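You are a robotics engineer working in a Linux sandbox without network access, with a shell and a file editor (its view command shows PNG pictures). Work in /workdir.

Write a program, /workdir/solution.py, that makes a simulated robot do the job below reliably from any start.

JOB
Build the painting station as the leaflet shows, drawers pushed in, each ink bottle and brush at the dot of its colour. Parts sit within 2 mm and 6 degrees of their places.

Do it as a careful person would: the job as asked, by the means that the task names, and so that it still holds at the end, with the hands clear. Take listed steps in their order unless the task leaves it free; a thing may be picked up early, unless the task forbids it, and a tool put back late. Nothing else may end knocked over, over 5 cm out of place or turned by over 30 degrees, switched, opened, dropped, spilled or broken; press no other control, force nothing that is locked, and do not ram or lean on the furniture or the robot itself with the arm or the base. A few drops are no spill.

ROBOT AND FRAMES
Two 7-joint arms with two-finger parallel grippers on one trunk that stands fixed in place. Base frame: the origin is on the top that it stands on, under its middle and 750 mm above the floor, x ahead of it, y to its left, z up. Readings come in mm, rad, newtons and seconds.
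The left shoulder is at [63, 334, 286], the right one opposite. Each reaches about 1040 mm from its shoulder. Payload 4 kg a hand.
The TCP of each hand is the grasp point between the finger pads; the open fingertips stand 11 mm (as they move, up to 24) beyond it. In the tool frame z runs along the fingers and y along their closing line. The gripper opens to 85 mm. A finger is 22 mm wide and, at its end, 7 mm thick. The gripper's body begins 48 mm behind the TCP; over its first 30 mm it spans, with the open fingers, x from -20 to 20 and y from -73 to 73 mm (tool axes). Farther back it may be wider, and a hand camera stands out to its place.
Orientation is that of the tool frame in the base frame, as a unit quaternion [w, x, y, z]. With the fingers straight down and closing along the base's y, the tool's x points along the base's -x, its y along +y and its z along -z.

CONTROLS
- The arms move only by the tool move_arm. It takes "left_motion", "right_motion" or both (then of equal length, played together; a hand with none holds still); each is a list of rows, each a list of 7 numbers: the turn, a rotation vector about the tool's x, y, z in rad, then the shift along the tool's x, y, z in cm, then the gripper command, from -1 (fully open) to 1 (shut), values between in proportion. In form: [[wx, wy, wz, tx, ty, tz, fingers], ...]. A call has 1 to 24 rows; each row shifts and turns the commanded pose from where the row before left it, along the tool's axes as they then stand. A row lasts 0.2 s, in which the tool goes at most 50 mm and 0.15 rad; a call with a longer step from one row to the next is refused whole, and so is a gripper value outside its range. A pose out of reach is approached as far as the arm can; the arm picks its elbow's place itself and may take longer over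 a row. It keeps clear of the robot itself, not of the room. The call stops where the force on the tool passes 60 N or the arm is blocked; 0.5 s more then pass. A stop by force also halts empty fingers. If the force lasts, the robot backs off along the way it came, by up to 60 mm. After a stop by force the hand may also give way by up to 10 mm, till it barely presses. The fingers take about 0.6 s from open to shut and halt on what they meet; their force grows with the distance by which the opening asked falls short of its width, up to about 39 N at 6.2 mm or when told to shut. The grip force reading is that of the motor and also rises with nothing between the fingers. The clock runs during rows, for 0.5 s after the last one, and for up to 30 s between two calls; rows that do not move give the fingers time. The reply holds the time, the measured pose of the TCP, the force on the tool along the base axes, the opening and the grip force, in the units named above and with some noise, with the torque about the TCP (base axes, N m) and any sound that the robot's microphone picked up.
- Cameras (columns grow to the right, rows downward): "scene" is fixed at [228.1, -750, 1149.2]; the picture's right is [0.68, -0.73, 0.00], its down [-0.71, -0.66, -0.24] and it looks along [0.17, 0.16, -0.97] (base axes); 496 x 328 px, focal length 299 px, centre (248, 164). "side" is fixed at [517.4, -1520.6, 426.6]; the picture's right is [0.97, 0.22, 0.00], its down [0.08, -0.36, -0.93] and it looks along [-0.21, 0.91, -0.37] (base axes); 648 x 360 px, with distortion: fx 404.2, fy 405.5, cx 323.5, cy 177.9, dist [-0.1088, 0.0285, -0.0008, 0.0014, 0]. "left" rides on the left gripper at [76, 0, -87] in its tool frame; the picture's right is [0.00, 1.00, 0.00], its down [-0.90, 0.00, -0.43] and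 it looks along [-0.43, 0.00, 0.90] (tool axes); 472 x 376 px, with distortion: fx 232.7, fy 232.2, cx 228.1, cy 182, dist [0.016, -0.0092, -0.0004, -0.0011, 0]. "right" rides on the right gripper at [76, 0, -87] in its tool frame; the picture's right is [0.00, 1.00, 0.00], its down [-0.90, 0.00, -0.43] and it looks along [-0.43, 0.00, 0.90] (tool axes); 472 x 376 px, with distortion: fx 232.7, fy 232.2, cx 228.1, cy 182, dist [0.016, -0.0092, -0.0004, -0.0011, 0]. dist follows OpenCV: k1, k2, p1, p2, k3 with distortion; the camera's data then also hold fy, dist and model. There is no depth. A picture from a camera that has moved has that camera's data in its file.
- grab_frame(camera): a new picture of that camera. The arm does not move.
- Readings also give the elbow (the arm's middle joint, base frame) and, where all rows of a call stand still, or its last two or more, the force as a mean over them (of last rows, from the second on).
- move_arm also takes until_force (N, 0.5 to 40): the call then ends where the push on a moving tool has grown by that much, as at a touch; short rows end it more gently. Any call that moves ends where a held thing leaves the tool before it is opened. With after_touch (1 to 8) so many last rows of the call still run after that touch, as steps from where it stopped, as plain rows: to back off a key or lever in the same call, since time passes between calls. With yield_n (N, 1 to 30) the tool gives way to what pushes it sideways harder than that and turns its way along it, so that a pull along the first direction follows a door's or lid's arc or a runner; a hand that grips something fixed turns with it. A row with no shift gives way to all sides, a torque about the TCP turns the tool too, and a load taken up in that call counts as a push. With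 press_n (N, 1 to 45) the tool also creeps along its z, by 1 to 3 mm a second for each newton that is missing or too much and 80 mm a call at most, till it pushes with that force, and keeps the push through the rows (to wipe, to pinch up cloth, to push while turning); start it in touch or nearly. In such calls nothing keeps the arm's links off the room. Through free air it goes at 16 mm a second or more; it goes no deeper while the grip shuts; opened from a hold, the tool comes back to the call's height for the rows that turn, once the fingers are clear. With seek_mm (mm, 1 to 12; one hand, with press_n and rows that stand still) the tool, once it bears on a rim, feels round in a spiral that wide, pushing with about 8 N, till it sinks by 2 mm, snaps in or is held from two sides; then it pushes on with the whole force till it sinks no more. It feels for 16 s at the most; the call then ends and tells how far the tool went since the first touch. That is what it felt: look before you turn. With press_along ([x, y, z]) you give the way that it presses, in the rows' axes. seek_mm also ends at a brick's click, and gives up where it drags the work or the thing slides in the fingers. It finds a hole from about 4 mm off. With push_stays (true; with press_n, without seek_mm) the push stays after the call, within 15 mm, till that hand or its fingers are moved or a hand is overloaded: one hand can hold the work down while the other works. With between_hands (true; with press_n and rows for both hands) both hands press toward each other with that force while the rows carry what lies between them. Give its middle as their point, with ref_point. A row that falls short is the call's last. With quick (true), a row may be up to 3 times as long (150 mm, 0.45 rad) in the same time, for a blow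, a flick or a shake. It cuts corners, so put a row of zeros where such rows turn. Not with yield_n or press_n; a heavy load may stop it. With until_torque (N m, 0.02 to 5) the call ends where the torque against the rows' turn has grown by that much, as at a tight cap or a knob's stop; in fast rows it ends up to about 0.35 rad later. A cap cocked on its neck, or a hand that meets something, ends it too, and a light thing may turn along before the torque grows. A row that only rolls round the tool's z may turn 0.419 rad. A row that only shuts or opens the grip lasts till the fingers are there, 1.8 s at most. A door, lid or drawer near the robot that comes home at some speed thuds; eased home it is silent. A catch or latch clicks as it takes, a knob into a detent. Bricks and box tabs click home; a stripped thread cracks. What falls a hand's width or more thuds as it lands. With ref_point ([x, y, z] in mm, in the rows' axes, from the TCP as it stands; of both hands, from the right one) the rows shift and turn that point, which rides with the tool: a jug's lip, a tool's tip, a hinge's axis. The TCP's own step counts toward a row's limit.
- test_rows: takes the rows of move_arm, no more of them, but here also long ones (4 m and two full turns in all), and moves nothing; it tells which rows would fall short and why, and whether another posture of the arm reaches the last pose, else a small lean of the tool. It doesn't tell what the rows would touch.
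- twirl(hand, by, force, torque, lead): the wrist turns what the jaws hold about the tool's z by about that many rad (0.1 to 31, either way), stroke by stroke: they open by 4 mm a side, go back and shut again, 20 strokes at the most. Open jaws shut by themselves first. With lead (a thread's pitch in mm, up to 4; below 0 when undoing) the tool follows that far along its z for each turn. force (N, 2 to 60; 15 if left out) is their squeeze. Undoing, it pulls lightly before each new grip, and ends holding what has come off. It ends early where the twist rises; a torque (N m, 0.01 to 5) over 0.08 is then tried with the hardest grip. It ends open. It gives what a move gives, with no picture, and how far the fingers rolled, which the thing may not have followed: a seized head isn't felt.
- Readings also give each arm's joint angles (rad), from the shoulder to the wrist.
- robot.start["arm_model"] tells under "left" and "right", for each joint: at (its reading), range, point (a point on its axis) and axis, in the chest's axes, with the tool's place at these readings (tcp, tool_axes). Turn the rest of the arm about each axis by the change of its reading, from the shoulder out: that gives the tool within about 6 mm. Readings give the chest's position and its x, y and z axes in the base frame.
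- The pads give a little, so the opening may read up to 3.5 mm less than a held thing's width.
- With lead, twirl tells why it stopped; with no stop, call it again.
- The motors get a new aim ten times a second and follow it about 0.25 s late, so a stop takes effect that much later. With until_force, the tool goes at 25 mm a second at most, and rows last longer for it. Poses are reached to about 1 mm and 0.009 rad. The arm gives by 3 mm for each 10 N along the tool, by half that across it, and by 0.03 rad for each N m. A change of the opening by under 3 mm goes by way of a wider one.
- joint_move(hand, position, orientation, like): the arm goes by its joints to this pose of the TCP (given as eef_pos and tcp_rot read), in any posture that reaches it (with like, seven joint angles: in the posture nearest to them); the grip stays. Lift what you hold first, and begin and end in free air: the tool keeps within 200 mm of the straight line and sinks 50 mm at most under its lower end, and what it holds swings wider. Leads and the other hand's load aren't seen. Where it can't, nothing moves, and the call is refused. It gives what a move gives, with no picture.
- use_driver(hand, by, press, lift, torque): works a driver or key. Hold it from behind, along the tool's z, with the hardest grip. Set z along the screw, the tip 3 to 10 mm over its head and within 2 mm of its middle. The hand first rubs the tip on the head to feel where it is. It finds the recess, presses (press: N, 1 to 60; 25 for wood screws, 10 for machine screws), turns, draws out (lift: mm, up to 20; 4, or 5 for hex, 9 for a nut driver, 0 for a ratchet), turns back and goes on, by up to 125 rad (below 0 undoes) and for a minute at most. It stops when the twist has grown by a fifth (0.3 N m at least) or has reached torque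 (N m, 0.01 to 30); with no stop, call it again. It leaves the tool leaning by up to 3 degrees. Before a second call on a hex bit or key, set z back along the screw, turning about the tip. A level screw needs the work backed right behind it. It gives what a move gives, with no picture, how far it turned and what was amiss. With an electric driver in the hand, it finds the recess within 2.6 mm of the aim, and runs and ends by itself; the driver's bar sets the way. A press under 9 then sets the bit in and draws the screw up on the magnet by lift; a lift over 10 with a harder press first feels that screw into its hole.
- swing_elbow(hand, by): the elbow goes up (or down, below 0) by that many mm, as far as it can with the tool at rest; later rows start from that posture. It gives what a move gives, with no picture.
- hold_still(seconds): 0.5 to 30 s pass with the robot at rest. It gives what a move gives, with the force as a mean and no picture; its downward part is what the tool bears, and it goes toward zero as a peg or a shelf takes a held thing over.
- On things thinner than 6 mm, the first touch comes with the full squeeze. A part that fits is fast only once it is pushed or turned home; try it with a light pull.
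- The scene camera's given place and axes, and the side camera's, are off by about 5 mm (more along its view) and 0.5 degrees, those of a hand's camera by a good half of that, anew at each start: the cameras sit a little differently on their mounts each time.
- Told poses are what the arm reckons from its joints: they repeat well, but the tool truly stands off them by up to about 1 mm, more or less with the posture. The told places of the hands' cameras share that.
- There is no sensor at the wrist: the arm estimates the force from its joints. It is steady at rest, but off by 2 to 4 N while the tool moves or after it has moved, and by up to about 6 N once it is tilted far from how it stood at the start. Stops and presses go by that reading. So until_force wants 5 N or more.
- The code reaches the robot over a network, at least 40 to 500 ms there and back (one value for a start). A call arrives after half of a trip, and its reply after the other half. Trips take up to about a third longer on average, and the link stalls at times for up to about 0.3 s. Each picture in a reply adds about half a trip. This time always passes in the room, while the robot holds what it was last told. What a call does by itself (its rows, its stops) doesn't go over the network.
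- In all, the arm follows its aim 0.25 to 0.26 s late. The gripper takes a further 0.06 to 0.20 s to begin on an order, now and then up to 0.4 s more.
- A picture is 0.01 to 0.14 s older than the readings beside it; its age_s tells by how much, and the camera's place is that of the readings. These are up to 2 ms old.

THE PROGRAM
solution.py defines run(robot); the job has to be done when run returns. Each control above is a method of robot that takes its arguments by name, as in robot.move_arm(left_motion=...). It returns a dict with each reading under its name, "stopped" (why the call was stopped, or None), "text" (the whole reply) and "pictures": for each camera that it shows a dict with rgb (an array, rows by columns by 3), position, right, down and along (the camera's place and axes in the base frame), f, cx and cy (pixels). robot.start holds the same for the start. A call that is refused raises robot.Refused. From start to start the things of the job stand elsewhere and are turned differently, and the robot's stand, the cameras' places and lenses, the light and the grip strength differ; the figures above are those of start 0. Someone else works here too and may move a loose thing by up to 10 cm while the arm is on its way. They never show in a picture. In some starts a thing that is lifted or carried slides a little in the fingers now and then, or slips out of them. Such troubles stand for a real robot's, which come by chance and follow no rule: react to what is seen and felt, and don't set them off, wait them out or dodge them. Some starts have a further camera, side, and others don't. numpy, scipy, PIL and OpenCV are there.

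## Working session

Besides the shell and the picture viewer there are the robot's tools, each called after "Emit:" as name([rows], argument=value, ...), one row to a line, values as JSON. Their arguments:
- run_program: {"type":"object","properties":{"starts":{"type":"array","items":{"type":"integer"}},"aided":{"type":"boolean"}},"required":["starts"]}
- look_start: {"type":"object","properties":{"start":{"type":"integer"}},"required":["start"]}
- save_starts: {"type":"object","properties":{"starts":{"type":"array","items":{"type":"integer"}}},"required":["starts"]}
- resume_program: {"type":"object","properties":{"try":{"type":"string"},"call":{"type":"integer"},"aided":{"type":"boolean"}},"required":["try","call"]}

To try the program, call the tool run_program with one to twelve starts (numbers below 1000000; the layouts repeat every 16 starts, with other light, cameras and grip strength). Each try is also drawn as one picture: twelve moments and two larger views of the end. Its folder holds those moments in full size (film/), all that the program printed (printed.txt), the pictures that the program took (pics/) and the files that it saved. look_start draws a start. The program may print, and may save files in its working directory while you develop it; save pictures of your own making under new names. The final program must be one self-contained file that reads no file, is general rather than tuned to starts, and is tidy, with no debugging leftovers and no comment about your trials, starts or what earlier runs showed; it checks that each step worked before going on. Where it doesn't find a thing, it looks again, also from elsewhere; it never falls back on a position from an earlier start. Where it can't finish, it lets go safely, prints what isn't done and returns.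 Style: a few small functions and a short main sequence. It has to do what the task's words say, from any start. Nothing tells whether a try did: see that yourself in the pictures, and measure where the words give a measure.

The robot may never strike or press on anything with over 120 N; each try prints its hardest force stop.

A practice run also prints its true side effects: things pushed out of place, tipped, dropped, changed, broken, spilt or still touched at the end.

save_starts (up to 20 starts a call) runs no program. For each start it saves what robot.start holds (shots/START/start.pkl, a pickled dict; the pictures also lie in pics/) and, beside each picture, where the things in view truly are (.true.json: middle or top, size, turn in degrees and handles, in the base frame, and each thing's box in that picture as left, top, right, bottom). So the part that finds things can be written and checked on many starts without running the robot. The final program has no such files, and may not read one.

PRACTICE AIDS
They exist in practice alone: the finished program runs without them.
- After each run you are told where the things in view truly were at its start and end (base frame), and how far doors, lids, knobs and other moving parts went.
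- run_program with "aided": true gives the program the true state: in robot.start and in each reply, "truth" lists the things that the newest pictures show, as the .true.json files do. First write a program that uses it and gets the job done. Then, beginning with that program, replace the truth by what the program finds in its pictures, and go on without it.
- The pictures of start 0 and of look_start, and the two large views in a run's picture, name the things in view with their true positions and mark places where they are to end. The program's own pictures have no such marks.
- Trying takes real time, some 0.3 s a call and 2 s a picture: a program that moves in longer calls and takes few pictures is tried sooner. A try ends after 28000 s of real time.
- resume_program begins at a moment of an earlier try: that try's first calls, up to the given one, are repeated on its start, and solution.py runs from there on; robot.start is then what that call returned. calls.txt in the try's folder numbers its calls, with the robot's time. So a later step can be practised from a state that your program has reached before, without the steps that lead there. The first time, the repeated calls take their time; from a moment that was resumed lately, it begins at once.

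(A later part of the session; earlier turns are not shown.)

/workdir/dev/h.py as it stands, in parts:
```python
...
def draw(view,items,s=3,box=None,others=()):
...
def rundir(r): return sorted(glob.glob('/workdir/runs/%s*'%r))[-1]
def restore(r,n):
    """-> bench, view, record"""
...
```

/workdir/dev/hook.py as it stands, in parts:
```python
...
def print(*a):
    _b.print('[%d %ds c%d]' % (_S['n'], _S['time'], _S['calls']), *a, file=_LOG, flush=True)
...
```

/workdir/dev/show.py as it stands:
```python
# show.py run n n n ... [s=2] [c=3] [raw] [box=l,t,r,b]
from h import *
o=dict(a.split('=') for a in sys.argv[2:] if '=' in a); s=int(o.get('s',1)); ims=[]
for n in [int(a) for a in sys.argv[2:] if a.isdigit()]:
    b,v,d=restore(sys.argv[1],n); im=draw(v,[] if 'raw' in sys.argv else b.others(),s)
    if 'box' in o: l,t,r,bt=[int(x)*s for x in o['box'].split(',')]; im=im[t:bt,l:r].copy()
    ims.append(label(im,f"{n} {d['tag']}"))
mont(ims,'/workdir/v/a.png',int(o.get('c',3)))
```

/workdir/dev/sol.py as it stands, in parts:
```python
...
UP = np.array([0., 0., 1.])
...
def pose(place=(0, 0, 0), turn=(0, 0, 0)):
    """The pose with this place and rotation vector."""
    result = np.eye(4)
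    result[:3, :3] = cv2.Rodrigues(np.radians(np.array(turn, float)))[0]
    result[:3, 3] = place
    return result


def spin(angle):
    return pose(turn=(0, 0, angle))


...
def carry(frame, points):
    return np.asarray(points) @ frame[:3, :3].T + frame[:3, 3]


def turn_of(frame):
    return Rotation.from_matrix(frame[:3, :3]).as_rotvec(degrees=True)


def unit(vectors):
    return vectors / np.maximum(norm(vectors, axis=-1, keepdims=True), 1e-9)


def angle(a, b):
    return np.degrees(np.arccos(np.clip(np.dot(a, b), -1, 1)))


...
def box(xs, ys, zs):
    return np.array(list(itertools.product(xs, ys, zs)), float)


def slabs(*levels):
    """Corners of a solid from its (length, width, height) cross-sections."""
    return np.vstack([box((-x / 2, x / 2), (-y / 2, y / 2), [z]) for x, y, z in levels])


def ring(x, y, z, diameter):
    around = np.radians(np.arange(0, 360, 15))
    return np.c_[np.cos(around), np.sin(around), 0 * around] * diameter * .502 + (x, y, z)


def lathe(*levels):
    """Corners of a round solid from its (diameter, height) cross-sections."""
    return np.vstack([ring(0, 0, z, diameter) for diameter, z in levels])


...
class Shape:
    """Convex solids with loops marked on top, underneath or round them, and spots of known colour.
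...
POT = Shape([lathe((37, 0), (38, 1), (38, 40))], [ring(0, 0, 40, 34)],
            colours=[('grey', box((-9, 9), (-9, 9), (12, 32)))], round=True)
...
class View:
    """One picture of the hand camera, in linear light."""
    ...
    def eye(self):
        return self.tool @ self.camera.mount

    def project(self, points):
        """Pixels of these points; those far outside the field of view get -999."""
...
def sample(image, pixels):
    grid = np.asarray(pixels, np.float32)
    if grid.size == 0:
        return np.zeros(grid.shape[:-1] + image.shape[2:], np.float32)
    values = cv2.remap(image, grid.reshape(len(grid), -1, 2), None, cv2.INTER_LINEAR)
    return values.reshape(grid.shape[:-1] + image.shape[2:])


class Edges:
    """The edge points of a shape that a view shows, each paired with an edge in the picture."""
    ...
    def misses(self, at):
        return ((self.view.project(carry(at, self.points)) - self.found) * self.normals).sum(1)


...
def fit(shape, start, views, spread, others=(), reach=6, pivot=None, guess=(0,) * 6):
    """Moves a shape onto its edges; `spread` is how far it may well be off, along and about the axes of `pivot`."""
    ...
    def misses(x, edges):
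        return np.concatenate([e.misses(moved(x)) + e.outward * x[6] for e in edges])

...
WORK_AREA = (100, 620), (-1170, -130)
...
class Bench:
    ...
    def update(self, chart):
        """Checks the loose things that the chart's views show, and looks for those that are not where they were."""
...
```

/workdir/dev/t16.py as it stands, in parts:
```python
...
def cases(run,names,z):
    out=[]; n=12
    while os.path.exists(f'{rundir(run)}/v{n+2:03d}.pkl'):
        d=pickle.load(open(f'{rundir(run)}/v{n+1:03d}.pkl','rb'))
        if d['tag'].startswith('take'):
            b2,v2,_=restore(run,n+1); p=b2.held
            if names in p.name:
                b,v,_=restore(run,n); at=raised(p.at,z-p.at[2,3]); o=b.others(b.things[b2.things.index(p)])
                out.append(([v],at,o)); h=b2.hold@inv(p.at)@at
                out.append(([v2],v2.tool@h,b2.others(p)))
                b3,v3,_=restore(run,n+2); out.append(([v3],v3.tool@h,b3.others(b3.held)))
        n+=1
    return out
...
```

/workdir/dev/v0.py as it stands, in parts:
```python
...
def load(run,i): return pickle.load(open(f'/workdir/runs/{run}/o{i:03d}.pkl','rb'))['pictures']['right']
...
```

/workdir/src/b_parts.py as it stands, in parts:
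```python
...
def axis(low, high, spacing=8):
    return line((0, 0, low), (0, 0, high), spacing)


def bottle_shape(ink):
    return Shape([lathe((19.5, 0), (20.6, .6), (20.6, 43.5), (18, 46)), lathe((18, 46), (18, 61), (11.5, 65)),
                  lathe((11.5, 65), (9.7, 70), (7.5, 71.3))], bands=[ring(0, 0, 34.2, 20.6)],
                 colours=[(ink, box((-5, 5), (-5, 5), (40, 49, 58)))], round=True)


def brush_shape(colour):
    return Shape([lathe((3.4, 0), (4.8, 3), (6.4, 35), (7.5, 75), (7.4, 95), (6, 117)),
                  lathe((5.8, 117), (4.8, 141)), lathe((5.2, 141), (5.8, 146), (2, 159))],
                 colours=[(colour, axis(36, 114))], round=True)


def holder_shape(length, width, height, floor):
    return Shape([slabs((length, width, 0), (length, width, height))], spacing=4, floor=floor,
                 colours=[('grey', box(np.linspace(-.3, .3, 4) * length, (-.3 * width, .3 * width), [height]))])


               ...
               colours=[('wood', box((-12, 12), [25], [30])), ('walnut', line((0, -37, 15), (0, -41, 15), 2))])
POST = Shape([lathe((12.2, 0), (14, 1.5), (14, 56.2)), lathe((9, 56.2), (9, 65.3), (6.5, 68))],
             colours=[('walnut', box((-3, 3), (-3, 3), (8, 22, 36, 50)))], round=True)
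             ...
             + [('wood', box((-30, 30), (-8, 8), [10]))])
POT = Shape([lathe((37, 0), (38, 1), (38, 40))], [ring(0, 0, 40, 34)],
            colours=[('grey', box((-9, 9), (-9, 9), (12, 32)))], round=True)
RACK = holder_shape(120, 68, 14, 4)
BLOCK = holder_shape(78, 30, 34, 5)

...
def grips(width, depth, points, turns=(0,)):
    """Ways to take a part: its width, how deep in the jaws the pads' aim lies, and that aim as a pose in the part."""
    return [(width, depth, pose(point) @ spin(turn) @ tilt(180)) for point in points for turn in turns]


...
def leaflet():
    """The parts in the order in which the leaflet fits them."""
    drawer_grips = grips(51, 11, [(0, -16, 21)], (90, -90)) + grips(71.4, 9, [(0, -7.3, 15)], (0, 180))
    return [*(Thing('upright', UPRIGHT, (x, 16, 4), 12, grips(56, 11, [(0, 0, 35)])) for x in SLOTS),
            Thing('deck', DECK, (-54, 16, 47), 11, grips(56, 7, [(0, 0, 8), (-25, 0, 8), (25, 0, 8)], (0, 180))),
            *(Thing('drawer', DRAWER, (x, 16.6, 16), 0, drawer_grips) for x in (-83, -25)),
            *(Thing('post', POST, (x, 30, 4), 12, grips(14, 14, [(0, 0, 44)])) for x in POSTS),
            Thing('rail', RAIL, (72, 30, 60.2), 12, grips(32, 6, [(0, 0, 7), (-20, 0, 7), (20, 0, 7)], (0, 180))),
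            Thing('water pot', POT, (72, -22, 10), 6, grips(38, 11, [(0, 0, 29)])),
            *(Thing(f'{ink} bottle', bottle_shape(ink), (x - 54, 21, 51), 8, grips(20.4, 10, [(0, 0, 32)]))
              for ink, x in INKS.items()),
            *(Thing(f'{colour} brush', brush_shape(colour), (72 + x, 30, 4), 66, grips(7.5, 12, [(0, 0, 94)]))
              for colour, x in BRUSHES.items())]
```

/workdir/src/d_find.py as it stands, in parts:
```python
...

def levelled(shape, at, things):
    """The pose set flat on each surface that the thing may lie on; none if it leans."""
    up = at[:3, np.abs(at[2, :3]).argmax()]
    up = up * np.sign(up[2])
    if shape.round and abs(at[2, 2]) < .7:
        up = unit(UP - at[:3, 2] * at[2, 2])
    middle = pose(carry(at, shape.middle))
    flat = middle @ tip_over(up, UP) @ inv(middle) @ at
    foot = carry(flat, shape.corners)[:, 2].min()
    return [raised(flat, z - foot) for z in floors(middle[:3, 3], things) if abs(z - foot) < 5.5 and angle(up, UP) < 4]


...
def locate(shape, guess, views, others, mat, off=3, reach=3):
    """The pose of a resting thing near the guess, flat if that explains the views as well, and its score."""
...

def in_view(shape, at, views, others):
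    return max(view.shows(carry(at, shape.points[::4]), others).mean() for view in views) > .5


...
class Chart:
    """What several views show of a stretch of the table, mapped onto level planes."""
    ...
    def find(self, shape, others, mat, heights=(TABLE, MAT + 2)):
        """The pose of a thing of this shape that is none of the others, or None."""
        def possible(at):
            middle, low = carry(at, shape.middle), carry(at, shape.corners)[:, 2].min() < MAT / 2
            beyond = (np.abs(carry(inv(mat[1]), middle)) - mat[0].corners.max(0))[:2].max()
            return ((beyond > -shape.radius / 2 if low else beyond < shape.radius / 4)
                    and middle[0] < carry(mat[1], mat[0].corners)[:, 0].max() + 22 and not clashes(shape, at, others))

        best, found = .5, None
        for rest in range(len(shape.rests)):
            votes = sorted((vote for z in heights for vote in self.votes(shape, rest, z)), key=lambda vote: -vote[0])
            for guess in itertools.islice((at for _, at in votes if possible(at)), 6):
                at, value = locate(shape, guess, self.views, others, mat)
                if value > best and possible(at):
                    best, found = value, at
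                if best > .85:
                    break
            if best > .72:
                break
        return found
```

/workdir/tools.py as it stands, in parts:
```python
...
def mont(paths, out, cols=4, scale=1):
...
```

```bash
cd /workdir/dev && cat > t18.py <<'E'
# t18.py part runs... : joint dims from sight + in-hand views with one shared pose
from h import *
import inspect,copy
def events(run,names,z,shape):
    out=[]; n=12
    while os.path.exists(f'{rundir(run)}/v{n+3:03d}.pkl'):
        d=pickle.load(open(f'{rundir(run)}/v{n+1:03d}.pkl','rb'))
        if d['tag'].startswith('take'):
            b2,v2,_=restore(run,n+2); p=b2.held
            if p is not None and names in p.name and p.at[2,2]>.99 and abs(p.at[2,3]-z)<2.5:
                b,v,_=restore(run,n); _,v1,_=restore(run,n+1); b3,v3,d3=restore(run,n+3)
                at=pose((*p.at[:2,3],z))@(np.eye(4) if shape.round else spin(turn_of(p.at)[2])); o=b.others(b.things[b2.things.index(p)])
                at=fit(shape,at,[v],(2,2,.005,.02,.02,1),o,4)
                t1=v1.tool.copy(); piv=pose(carry(at,shape.middle))@spin(np.degrees(np.arctan2(-t1[0,1],t1[1,1])))
                a1=fit(shape,at,[v1],(.05,2,.005,.5,.02,.02 if shape.round else 2),o,5,piv)
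                v1.tool=at@inv(a1)@t1; v2.tool=v1.tool
                out.append(([v,v1,v2],at,[o,o,[]])); 
        n+=1
    return out
def tune(name,make,q,cases,steps=(.8,.4,.2),spread=(2,2,.005,.02,.02,1)):
    q=dict(q); poses=[c[1] for c in cases]
    def score(q,upd=False,show=False):
        s=make(**q); tot=np.zeros(3)
        for k,(vs,at,others) in enumerate(cases):
            a=poses[k]
            piv=pose(carry(a,s.middle)); mv=lambda x: piv@pose(x[:3],x[3:6])@inv(piv)@a
            for size in (3,2):
                E=[Edges(v,s,a,o,size) for v,o in zip(vs,others)]; w=np.concatenate([e.weights for e in E]); m=np.concatenate([e.misses(a) for e in E])
                J=np.stack([(np.concatenate([e.misses(pose(d)@a) for e in E])-m)/.01 for d in np.eye(3)[:2]*.01],1); st=np.zeros(2)
                for _ in range(3):
                    W=w/(1+((m+J@st)/.6)**2); st=-np.linalg.solve(J.T*W@J+.1*np.eye(2),J.T*W@m)
                a=pose((*st,0))@a
            if upd: poses[k]=a
            for i,e in enumerate(E):
                m=e.misses(a); tot[i]+=(e.weights*np.exp(-.5*(m/.45)**2)).sum()/(len(m)+1)
        if show: print(tot/len(cases))
        return tot.mean()/len(cases)
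    score(q,True); best=b0=score(q,True,True)
    for st in steps:
        for k in q:
            for d in (st,-st):
                n=0
                while n<8:
                    r={**q,k:q[k]+d}; s=score(r)
                    if s>best+5e-4: q,best=r,s; n+=1; score(q,True)
                    else: break
                if n: break
        print(name,round(b0,3),round(best,3),{k:round(v,2) for k,v in q.items()},flush=True)
    score(q,True,True); s=make(**q)
    ims=[]
    for (vs,_,_),a in list(zip(cases,poses))[::max(1,len(cases)//3)][:3]:
        ims+=[draw(v,[(s,a)],5,(carry(a,s.middle),60)) for v in (vs[0],vs[2])]
    mont(ims,f'/workdir/v/{name[:3]}.png',3)
def bottle(d0=19.5,h0=.6,d1=20.6,h1=43.5,d2=18,h2=46,d3=18,h3=61,d4=11.5,h4=65,d5=9.7,h5=70,d6=7.5,h6=71.3,lab=34.2,l2=17):
    return Shape([lathe((d0,0),(d1,h0),(d1,h1),(d2,h2)),lathe((d2,h2),(d3,h3),(d4,h4)),lathe((d4,h4),(d5,h5),(d6,h6))],bands=[ring(0,0,lab,d1),ring(0,0,l2,d1)],round=True)
def brush(d0=3.4,h1=3,d1=4.8,d2=6.4,d3=7.5,d4=7.6,d5=6.2,f0=118.5,e0=6,e1=5,f1=142.5,b0=5.2,b1=5.8,H=161):
    return Shape([lathe((d0,0),(d1,h1),(d2,35),(d3,75),(d4,95),(d5,f0)),lathe((e0,f0),(e1,f1)),lathe((b0,f1),(b1,148),(2,H))],round=True)
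def upright(c=.75,hc=1.5,sh=43,tw=20,th=52.5,H=54,ct=1.25,T=6,W=56):
    return Shape([slabs((T-2*c,W-2*c,0),(T,W,hc),(T,W,sh)),slabs((T,tw,sh),(T,tw,th),(T-2*ct,tw-2*ct,H))])
def post(d0=12.2,h0=1.5,sh=56.2,d=9,h=65.3,d2=6.5,H=68,D=14):
    return Shape([lathe((d0,0),(D,h0),(D,sh)),lathe((d,sh),(d,h),(d2,H))],round=True)
def pot(d0=37,h0=1,D=38,H=40,di=34): return Shape([lathe((d0,0),(D,h0),(D,H))],[ring(0,0,H,di)],round=True)
if __name__=='__main__':
  for name in sys.argv[1].split(','):
    f=globals()[name]; z=dict(bottle=9,brush=13,upright=13,post=9,pot=9)[name]
    q={k:p.default for k,p in inspect.signature(f).parameters.items()}
    C=sum((events(r,name,z,f(**q)) for r in sys.argv[2:]),[]); print(len(C)); tune(name,f,q,C)
E
(timeout 560 python t18.py bottle 015_start0 015_start9 015_start4 014_start3 014_start4 > o0.txt 2>&1 &) ; timeout 560 python t18.py brush,post,pot 015_start0 015_start9 015_start4 014_start3 014_start4 2>&1 | tail -22; sleep 20; cat o0.txt
```

```text
2
[0.6  0.34 0.39]
brush 0.444 0.517 {'d0': 1.8, 'h1': 3, 'd1': 4.8, 'd2': 7.2, 'd3': 8.3, 'd4': 7.6, 'd5': 7.0, 'f0': 118.5, 'e0': 6.8, 'e1': 5, 'f1': 142.5, 'b0': 5.2, 'b1': 6.6, 'H': 161}
brush 0.444 0.534 {'d0': 2.6, 'h1': 3, 'd1': 4.8, 'd2': 6.8, 'd3': 8.3, 'd4': 7.6, 'd5': 7.0, 'f0': 118.9, 'e0': 6.8, 'e1': 5, 'f1': 142.5, 'b0': 5.2, 'b1': 6.6, 'H': 160.6}
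brush 0.444 0.56 {'d0': 2.6, 'h1': 2.8, 'd1': 4.6, 'd2': 6.8, 'd3': 8.3, 'd4': 7.6, 'd5': 6.8, 'f0': 118.9, 'e0': 6.8, 'e1': 5, 'f1': 142.3, 'b0': 5.2, 'b1': 6.6, 'H': 160.6}
[0.75 0.44 0.48]
8
[0.83 0.59 0.6 ]
post 0.675 0.687 {'d0': 12.2, 'h0': 1.5, 'sh': 56.2, 'd': 9, 'h': 65.3, 'd2': 5.7, 'H': 68, 'D': 14}
post 0.675 0.689 {'d0': 12.6, 'h0': 1.5, 'sh': 55.8, 'd': 9, 'h': 65.3, 'd2': 5.7, 'H': 68, 'D': 14}
post 0.675 0.696 {'d0': 12.8, 'h0': 1.3, 'sh': 56.0, 'd': 9, 'h': 65.1, 'd2': 5.7, 'H': 68, 'D': 14}
[0.86 0.6  0.62]
3
[0.86 0.59 0.62]
pot 0.69 0.7 {'d0': 36.2, 'h0': 1.8, 'D': 38, 'H': 40, 'di': 34}
pot 0.69 0.703 {'d0': 36.6, 'h0': 1.8, 'D': 38, 'H': 40, 'di': 34}
pot 0.69 0.704 {'d0': 36.6, 'h0': 1.6, 'D': 38, 'H': 40, 'di': 34}
[0.87 0.61 0.63]
21
[0.64 0.56 0.59]
bottle 0.597 0.638 {'d0': 19.5, 'h0': 0.6, 'd1': 20.6, 'h1': 42.7, 'd2': 19.6, 'h2': 46.8, 'd3': 18, 'h3': 61, 'd4': 12.3, 'h4': 65, 'd5': 9.7, 'h5': 70, 'd6': 6.7, 'h6': 71.3, 'lab': 34.2, 'l2': 17.8}
bottle 0.597 0.649 {'d0': 19.5, 'h0': 1.0, 'd1': 21.0, 'h1': 42.7, 'd2': 19.6, 'h2': 46.8, 'd3': 18, 'h3': 61, 'd4': 12.3, 'h4': 64.6, 'd5': 9.7, 'h5': 70, 'd6': 7.1, 'h6': 71.3, 'lab': 34.6, 'l2': 17.8}
bottle 0.597 0.663 {'d0': 19.5, 'h0': 1.2, 'd1': 20.8, 'h1': 42.5, 'd2': 19.6, 'h2': 46.8, 'd3': 18.2, 'h3': 61, 'd4': 12.5, 'h4': 64.6, 'd5': 9.7, 'h5': 70, 'd6': 7.3, 'h6': 71.3, 'lab': 34.4, 'l2': 17.8}
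[0.68 0.63 0.67]
```

View /workdir/v/bot.png

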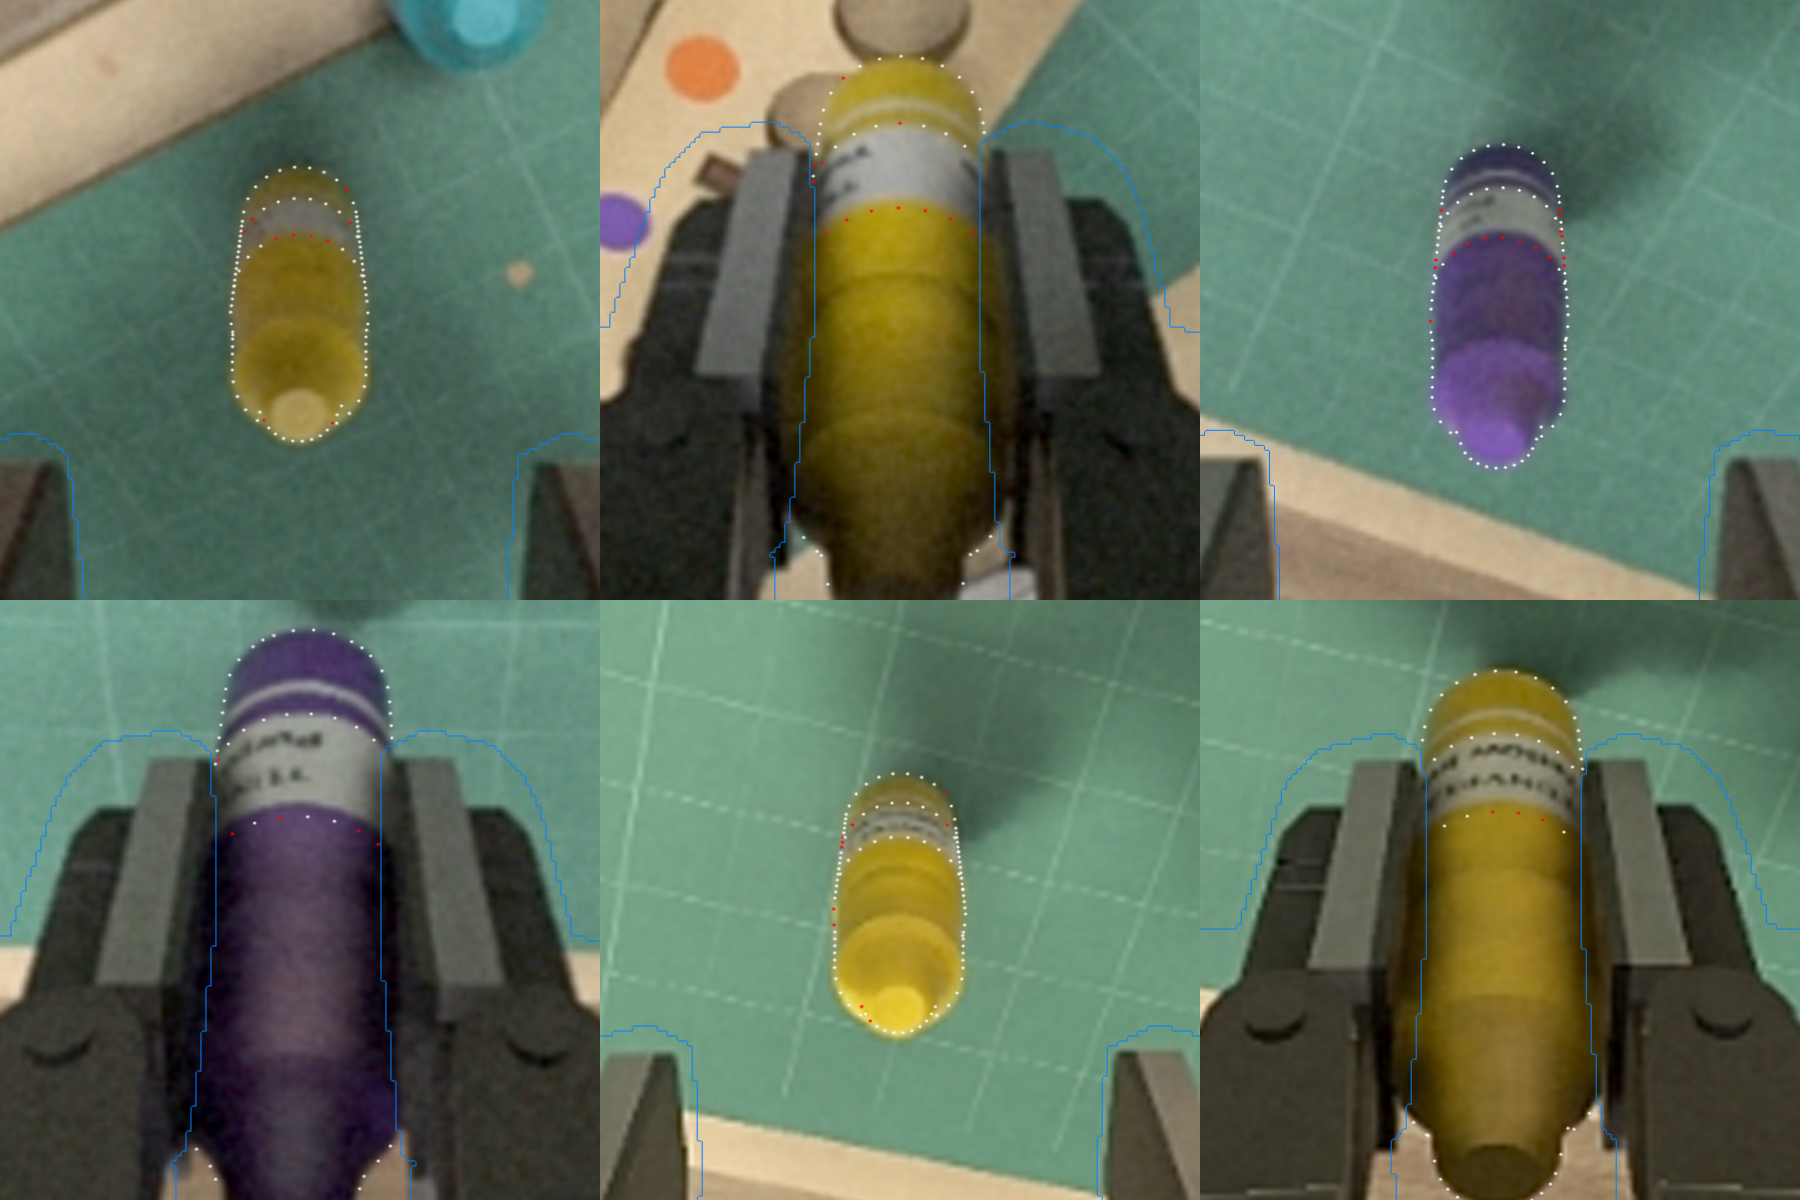

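```bash
cd /workdir/dev && cat > t17.py <<'E'
from t18 import *
q={'d0': 19.5, 'h0': 1.2, 'd1': 20.8, 'h1': 42.5, 'd2': 19.6, 'h2': 46.8, 'd3': 18.2, 'h3': 61, 'd4': 12.5, 'h4': 64.6, 'd5': 9.7, 'h5': 70, 'd6': 7.3, 'h6': 71.3, 'lab': 33.5, 'l2': 17.8}
s=bottle(**q); s0=Shape(s.solids,round=True)
C=sum((events(r,'bottle',9,s0) for r in ['015_start0','015_start9','015_start4','014_start3','014_start4']),[])
for vs,at,o in C:
    out=[]
    a=fit(s0,at,vs[:1],(2,2,.005,.02,.02,1),o[0],3)
    for v,oo in zip(vs,o):
        a1=fit(s0,a,[v],(2,2,.005,.02,.02,1),oo,3)
        d=unit((v.eye[:3,3]-a1[:3,3])*(1,1,0)); zs=np.arange(8,40,.1)
        P=a1[:3,3]+10.4*d+zs[:,None]*UP; side=np.cross(d,UP)
        pr=np.max([sample(v.image,v.project(a1[:3,3]+10.4*(d*np.cos(t)+side*np.sin(t))+zs[:,None]*UP)[:,None])[:,0] for t in np.linspace(-.5,.5,9)],0)
        g=norm(np.gradient(pr,axis=0)/pr.mean(0),axis=1)
        m=(zs>30)&(zs<38); m2=(zs>16)&(zs<20)
        out.append('%5.1f [%.1f %.1f]'%((a1[:3,3]-a[:3,3])@d,zs[m2][g[m2].argmax()],zs[m][g[m].argmax()]))
    print(*out)
E
python t17.py
```

```text
  0.0 [18.4 31.9]   0.1 [18.1 32.3]   0.3 [19.4 32.6]
  0.0 [17.8 34.1]  -0.5 [18.1 31.8]  -0.4 [18.3 32.7]
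 -0.0 [18.9 32.2]  -0.7 [18.6 32.2]  -0.7 [18.3 32.4]
  0.0 [18.7 31.4]  -0.2 [17.8 32.2]  -0.1 [18.0 32.1]
  0.0 [17.6 31.6]  -0.2 [17.6 32.0]  -0.1 [17.9 32.2]
 -0.0 [18.7 32.5]  -0.3 [17.8 31.9]  -0.3 [18.2 31.9]
 -0.0 [17.8 31.4]  -0.3 [17.5 32.1]  -0.3 [18.3 32.3]
 -0.0 [18.0 32.6]  -0.2 [18.0 32.4]  -0.2 [18.0 32.3]
 -0.0 [18.1 32.6]  -0.3 [16.7 31.5]  -0.2 [17.6 32.3]
  0.0 [18.9 32.1]   0.2 [18.0 32.5]   0.2 [18.1 32.5]
 -0.0 [18.5 34.3]  -0.4 [17.6 32.1]  -0.4 [16.9 32.2]
 -0.0 [18.9 30.3]  -0.8 [17.8 32.2]  -0.8 [17.9 32.0]
  0.0 [18.7 31.9]  -0.2 [20.0 31.8]   0.0 [17.5 32.3]
  0.0 [19.0 31.8]  -0.2 [18.0 31.2]  -0.3 [18.7 32.3]
  0.0 [18.0 30.5]   0.7 [20.0 32.1]   0.7 [18.6 32.0]
  0.0 [18.8 30.3]  -0.3 [18.4 32.2]  -0.2 [18.2 31.9]
 -0.0 [19.3 30.1]  -0.4 [19.8 32.1]  -0.3 [19.8 32.1]
 -0.0 [19.0 31.9]  -0.5 [19.0 31.6]  -0.4 [18.7 31.6]
 -0.0 [18.5 31.7]   0.0 [18.1 31.3]   0.1 [18.2 31.8]
 -0.0 [19.0 32.4]  -0.4 [18.8 33.9]   0.4 [16.4 37.4]
  0.0 [18.7 36.8]  -1.4 [17.1 37.4]   0.8 [17.2 35.5]
```

```bash
cd /workdir && python - <<'E'
import re
p='src/b_parts.py'; s=open(p).read()
a=s.index('def bottle_shape'); b=s.index('def holder_shape')
s=s[:a]+'''def bottle_shape(ink):
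    return Shape([lathe((19.5, 0), (20.8, 1.2), (20.8, 42.5), (19.6, 46.8)), lathe((19.6, 46.8), (18.2, 61), (12.5, 64.6)),
                  lathe((12.5, 64.6), (9.7, 70), (7.3, 71.3))], bands=[ring(0, 0, z, 20.8) for z in (18, 32.2)],
                 colours=[(ink, box((-5, 5), (-5, 5), (40, 49, 58)))], round=True)


def brush_shape(colour):
    return Shape([lathe((2.6, 0), (4.6, 2.8), (6.8, 35), (8.1, 75), (7.9, 92), (6.8, 119)),
                  lathe((6.8, 119), (5, 142.3)), lathe((5.2, 142.3), (6.6, 148), (2, 160.6))],
                 colours=[(colour, axis(36, 114))], round=True)


'''+s[b:]
s=s.replace("lathe((12.2, 0), (14, 1.5), (14, 56.2)), lathe((9, 56.2), (9, 65.3), (6.5, 68))","lathe((12.6, 0), (14, 1.3), (14, 56)), lathe((9, 56), (9, 65.1), (5.7, 68))")
s=s.replace("lathe((37, 0), (38, 1), (38, 40))","lathe((36.6, 0), (38, 1.6), (38, 40))")
s=s.replace("holder_shape(78, 30, 34, 5)","holder_shape(78, 30, 34, 4)")
s=s.replace("(72 + x, 30, 4), 66, grips(7.5, 12,","(72 + x, 30, 8), 62, grips(8, 12,")
s=s.replace("(72, 30, 60.2)","(72, 30, 60)")
open(p,'w').write(s)
E
cd dev; python show.py 015_start9 70 71 72 74 s=3 c=4 box=130,100,330,340; cp ../v/a.png ../v/b.png; python show.py 015_start0 85 86 87 88 89 90 92 93 s=3 c=4 box=130,100,330,340; python -c "
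import cv2,numpy as np
a=cv2.imread('../v/a.png');b=cv2.imread('../v/b.png');cv2.imwrite('../v/a.png',cv2.resize(np.vstack([b,a]),None,fx=.75,fy=.75,interpolation=cv2.INTER_AREA))"; grep -v hold_still ../runs/015_start0/log.txt | sed -n '/purple bottle$/,$p'  | head -22 | cut -c1-130
```

```text
[85 491s c255] purple bottle
[86 501s c257]    plan purple bottle [ 468.7 -963.3    3.9] score 0.83 cost 12.9 tilt 18/15
[87 514s c261]    hold [-3.94 -0.05  1.18] [-0.3  0.1 -0.8] agree 0.72
[88 529s c266]    hold [ 0.07  0.37 -0.7 ] [0.  0.8 0.2] agree 0.72
[89 544s c271]    plan purple bottle [ 441.3 -581.7   19.2] score 0.62 cost 8.2 tilt 45/45
[90 557s c275]    hold [-0.74 -0.02 -0.67] [ 0.2 -0.  -0.2] agree 0.69
[91 566s c279]    hold [-1.71 -0.06  2.21] [ 0.1 -5.2 -0.1] agree 0.79
[91 566s c279] purple bottle: it has shifted in the fingers
[92 572s c283]    hold [-0.4   0.12  0.28] [-0.1 -0.8  0.1] agree 0.83
[92 572s c283]    goal [0.21 0.45 0.01] [-0.1  0.3  0.3] agree 0.89
[93 574s c285]    hold [-0.12 -0.12  0.15] [ 0.1 -0.1 -0.1] agree 0.77
[93 574s c285]    goal [ 0.02 -0.14  0.01] [-0.1  0.1  0.4] agree 0.90
[94 576s c287]    hold [ 0.84  0.04 -0.41] [-0.   1.7  0. ] agree 0.79
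[94 576s c287]    seat [-0.6  -0.31  7.15] [0.1 1.5 0.3] True
[94 576s c287] purple bottle: it did not go in
[95 581s c291]    hold [-0.81  0.14  0.37] [-0.2 -1.5  0.2] agree 0.79
[95 581s c291]    goal [-0.36  0.35  0.13] [0.  0.1 0.3] agree 0.87
[96 583s c293]    hold [ 0.31 -0.01 -0.05] [ 0.   0.7 -0. ] agree 0.79
[96 583s c293]    goal [-0.65  0.17  0.34] [0.  0.  0.3] agree 0.91
[97 586s c295]    hold [ 0.02 -0.17 -0.04] [ 0.1  0.1 -0.1] agree 0.79
[97 586s c295]    seat [-0.29  0.93  6.92] [-0.1 -0.1 -0.5] True
[97 586s c295] purple bottle: it did not go in
```

View /workdir/v/a.png

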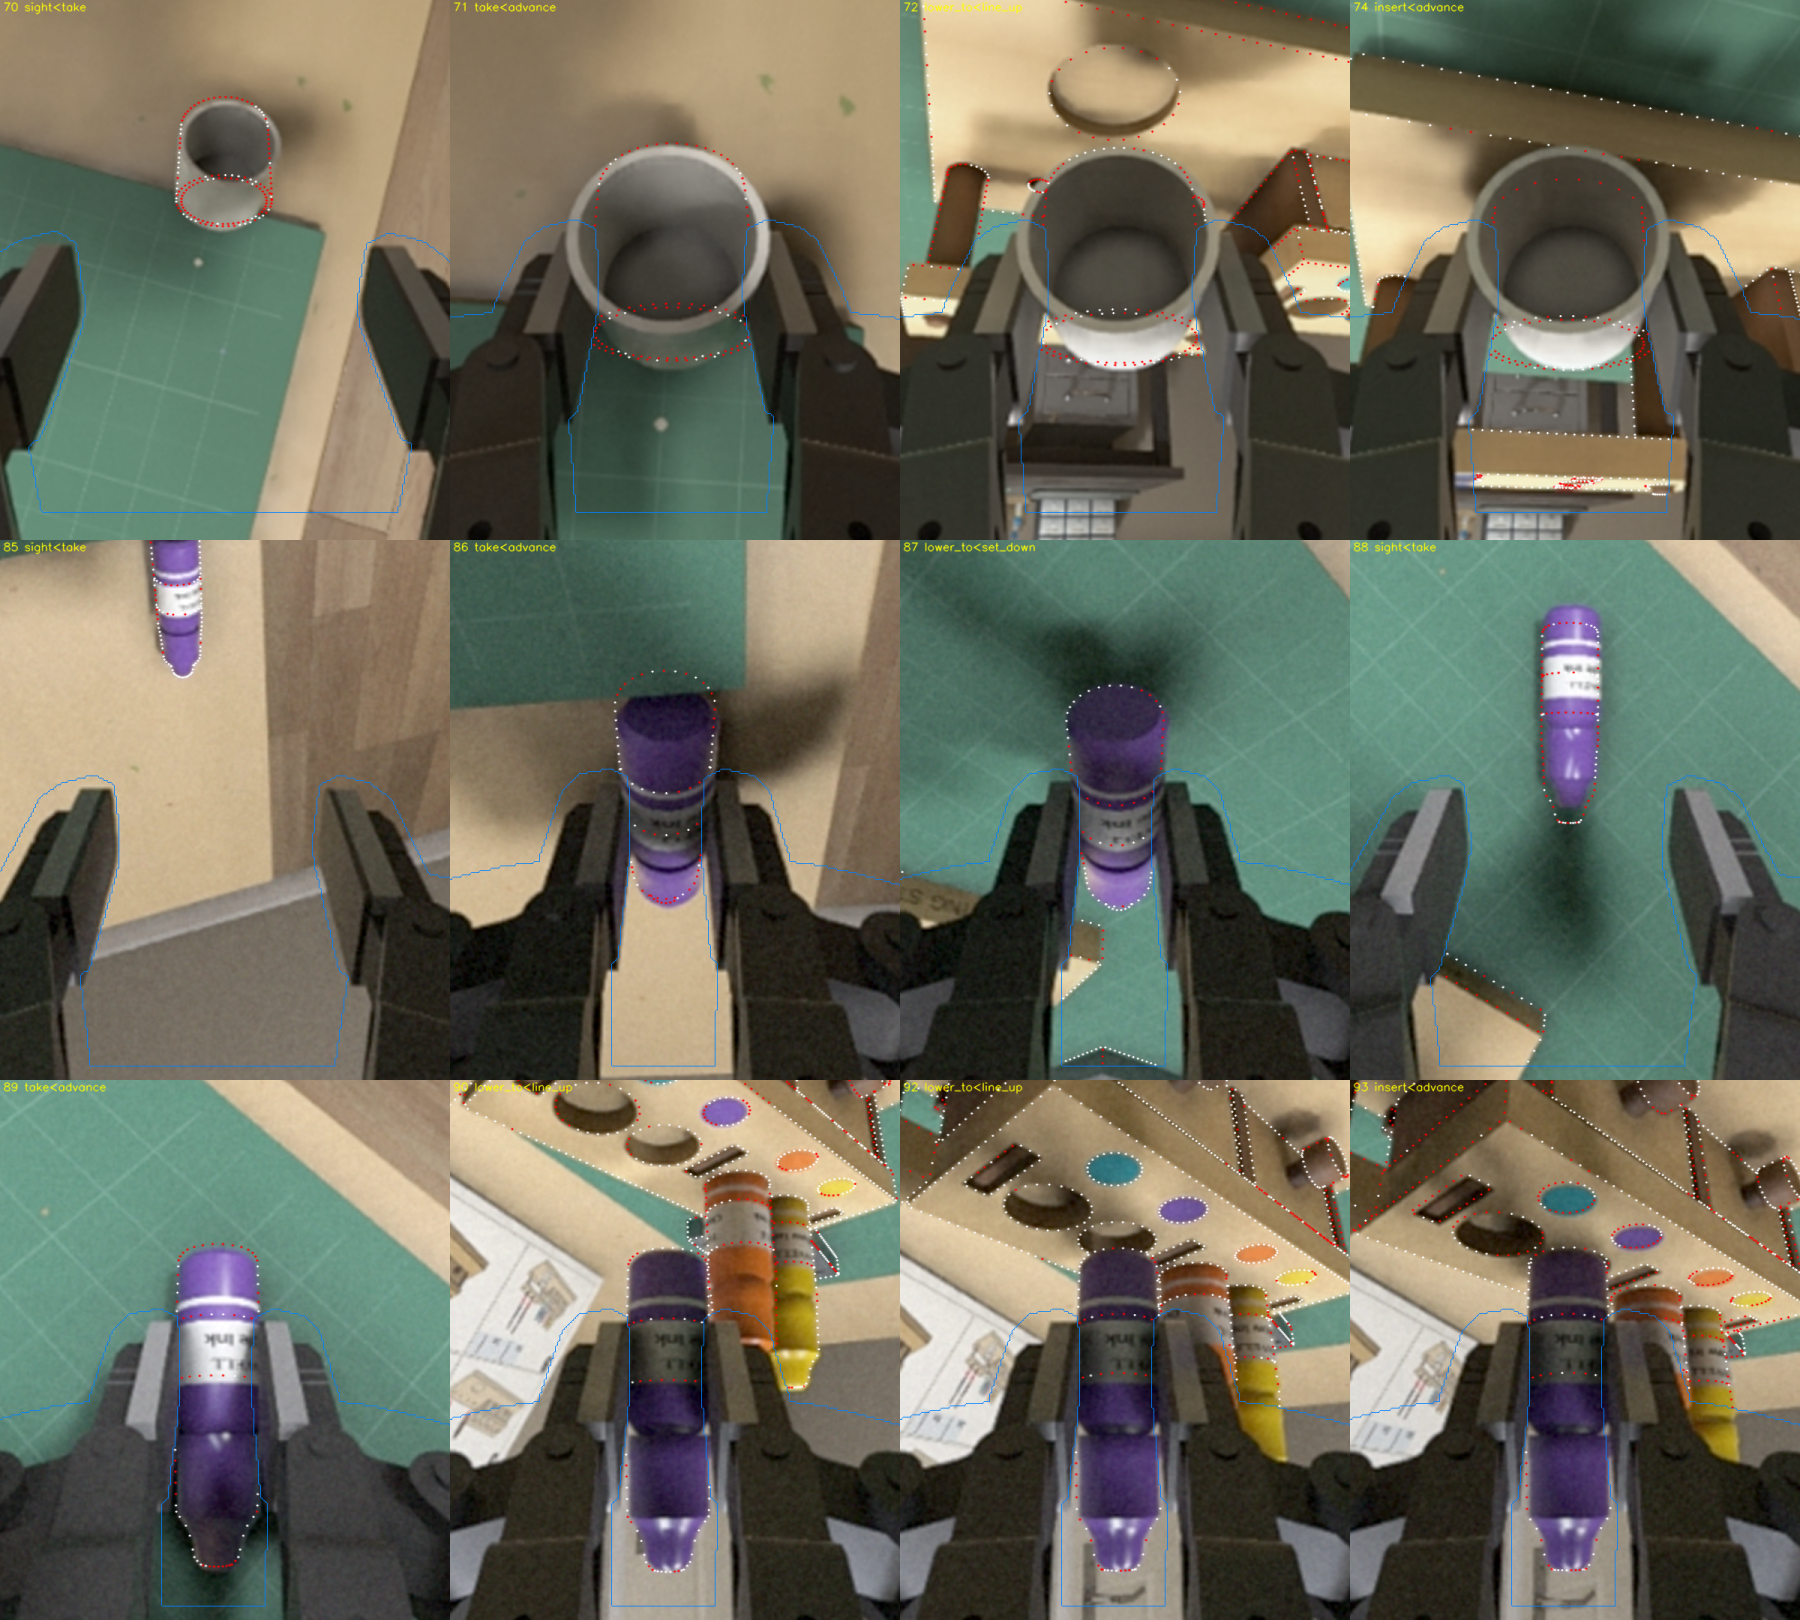

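```bash
cd /workdir && python - <<'E'
p='src/d_find.py'; s=open(p).read()
s=s.replace('''def in_view(''','''def relocate(shape, guess, views, others, mat, off=3, reach=3):
    """Like locate, but tries shifted and leaning guesses too if the first result is doubtful."""
    at, value = locate(shape, guess, views, others, mat, off, reach)
    if value > .72:
        return at, value
    middle = pose(carry(guess, shape.middle))
    level = levelled(shape, guess, [mat, *others], 45, 20)[:1] or [guess]
    moves = [middle @ spin(way) @ move @ spin(-way) @ inv(middle)
             for way in range(0, 360, 60) for move in (pose((7, 0, 0)), pose((0, 0, 3), (0, 18, 0)))]
    tries = [locate(shape, move @ level[0], views, others, mat, off, reach) for move in moves]
    return max([(at, value), *tries], key=lambda pair: pair[1])


def in_view(''')
s=s.replace('''def levelled(shape, at, things):
    """The pose set flat on each surface that the thing may lie on; none if it leans."""''','''def levelled(shape, at, things, lean=4, gap=5.5):
    """The pose set flat on each surface within that gap under the thing; none if it leans by more."""''')
s=s.replace("if abs(z - foot) < 5.5 and angle(up, UP) < 4]","if abs(z - foot) < gap and angle(up, UP) < lean]")
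open(p,'w').write(s)
E
cd dev; cat > t17.py <<'E'
from h import *
run='015_start9'
b,v,d=restore(run,12)
views=[]
for n in range(8):
    r=pickle.load(open(f'{rundir(run)}/v{n:03d}.pkl','rb')); views.append(View(b.arm.camera,r['picture'],r['state']['width']))
pot=[p for p in b.parts if p.shape is POT][0]
print(pot.at[:3,3],turn_of(pot.at),score(POT,pot.at,views,b.others(pot)))
t=time.time(); at,val=relocate(POT,pot.at,views,b.others(pot),b.mat); print(carry(at,POT.middle),at[:3,2],val,time.time()-t)
b,v,d=restore(run,70); pot=[p for p in b.parts if p.shape is POT][0]
print([t for t in d['truth'] if 'pot' in t['name']])
t=time.time(); at,val=relocate(POT,pot.at,[v],b.others(pot),b.mat,4,6); print(carry(at,POT.middle),at[:3,2],val,time.time()-t)
b,v,d=restore('015_start0',88); p=[p for p in b.parts if 'purple' in p.name][0]
print([t for t in d['truth'] if 'purple' in t['name']])
print(locate(p.shape,p.at,[v],b.others(p),b.mat,4,6)[1])
t=time.time(); at,val=relocate(p.shape,p.at,[v],b.others(p),b.mat,4,6); print(carry(at,p.shape.middle),at[:3,2],val,time.time()-t)
E
python t17.py
```

```text
[ 432.47 -186.05    7.3 ] [ 41.01  51.22 -65.01] 0.6599947204843422
[ 437.13 -203.09   17.29] [ 0.23 -0.85  0.47] 0.6594572186588423 0.9169998168945312
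[{'name': 'water pot', 'centre': [438.0, -207.0, 25.0], 'size': [38.0, 38.0, 40.0], 'yaw': -7.0, 'tilt': 23, 'foot_top_z': [-1.0, 52.0]}]
[ 437.09 -204.06   15.73] [ 0.06 -0.81 -0.59] 0.6458212169100546 0.5793724060058594
[{'name': 'purple ink bottle', 'centre': [416.0, -607.0, 19.0], 'size': [21.0, 21.0, 71.0], 'yaw': 135.0, 'tilt': 90, 'foot_top_z': [4.0, 34.0]}]
0.7054327993041991
[ 415.56 -607.03   19.22] [-0.71 -0.7  -0.  ] 0.7168156068817221 0.6875894069671631
```

```bash
cd /workdir && python - <<'E'
p='src/d_find.py'; s=open(p).read()
a=s.index("        best, found = .5, None")
s=s[:a]+'''        def value_of(found):
            return found[1] * possible(found[0])

        best = None, .5
        for rest in range(len(shape.rests)):
            votes = sorted((vote for z in heights for vote in self.votes(shape, rest, z)), key=lambda vote: -vote[0])
            tries = []
            for guess in itertools.islice((at for _, at in votes if possible(at)), 6):
                tries.append((value_of(locate(shape, guess, self.views, others, mat)), guess))
                if tries[-1][0] > .85:
                    break
            if tries:
                found = relocate(shape, max(tries, key=lambda pair: pair[0])[1], self.views, others, mat)
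                best = found if value_of(found) > best[1] else best
            if best[1] > .72:
                break
        return best[0]


'''
open(p,'w').write(s)
E
cd dev; cat > t19.py <<'E'
# t19.py runs... : redo the survey's finding offline and compare with the truth
from h import *
for run in sys.argv[1:]:
    b,v,d=restore(run,12); views=[]; truth={}
    for n in range(8):
        r=pickle.load(open(f'{rundir(run)}/v{n:03d}.pkl','rb')); views.append(View(b.arm.camera,r['picture'],r['state']['width']))
        for t in r['truth'] or []: truth[t['name'],tuple(t['centre'])]=t
    for t in b.things[1:]: t.at=None
    t0=time.time(); b.update(Chart(views,*WORK_AREA)); out=[]
    for p in b.parts:
        if p.at is None: out.append(p.name+' MISSING'); continue
        c=carry(p.at,p.shape.middle); t=min(truth.values(),key=lambda t:norm(c-t['centre']),default=None); sc=score(p.shape,p.at,views,b.others(p))
        e=norm(c-t['centre']) if t else 0
        if sc<.72 or e>2.5 or (t and t['tilt']>3): out.append('%s s%.2f e%.1f tilt %.0f/%s'%(p.name,sc,e,angle(p.at[:3,2],UP),t and t['tilt']))
    print(run,'%.0fs'%(time.time()-t0),*out,sep=' | ')
E
python t19.py 015_start9 015_start0 & python t19.py 015_start1 015_start4; wait
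```

```text
015_start9 | 25s | drawer s0.82 e1.4 tilt 10/10 | water pot s0.86 e1.2 tilt 24/23 | blue brush s0.94 e47.7 tilt 0/0
015_start0 | 25s | purple bottle s0.81 e1.0 tilt 90/90 | blue brush s0.95 e46.6 tilt 0/0
015_start1 | 40s | orange bottle s0.68 e2.0 tilt 0/0 | blue brush s0.94 e46.2 tilt 0/0
015_start4 | 25s | rail s0.94 e2.0 tilt 8/8 | blue brush s0.93 e50.0 tilt 0/0
```

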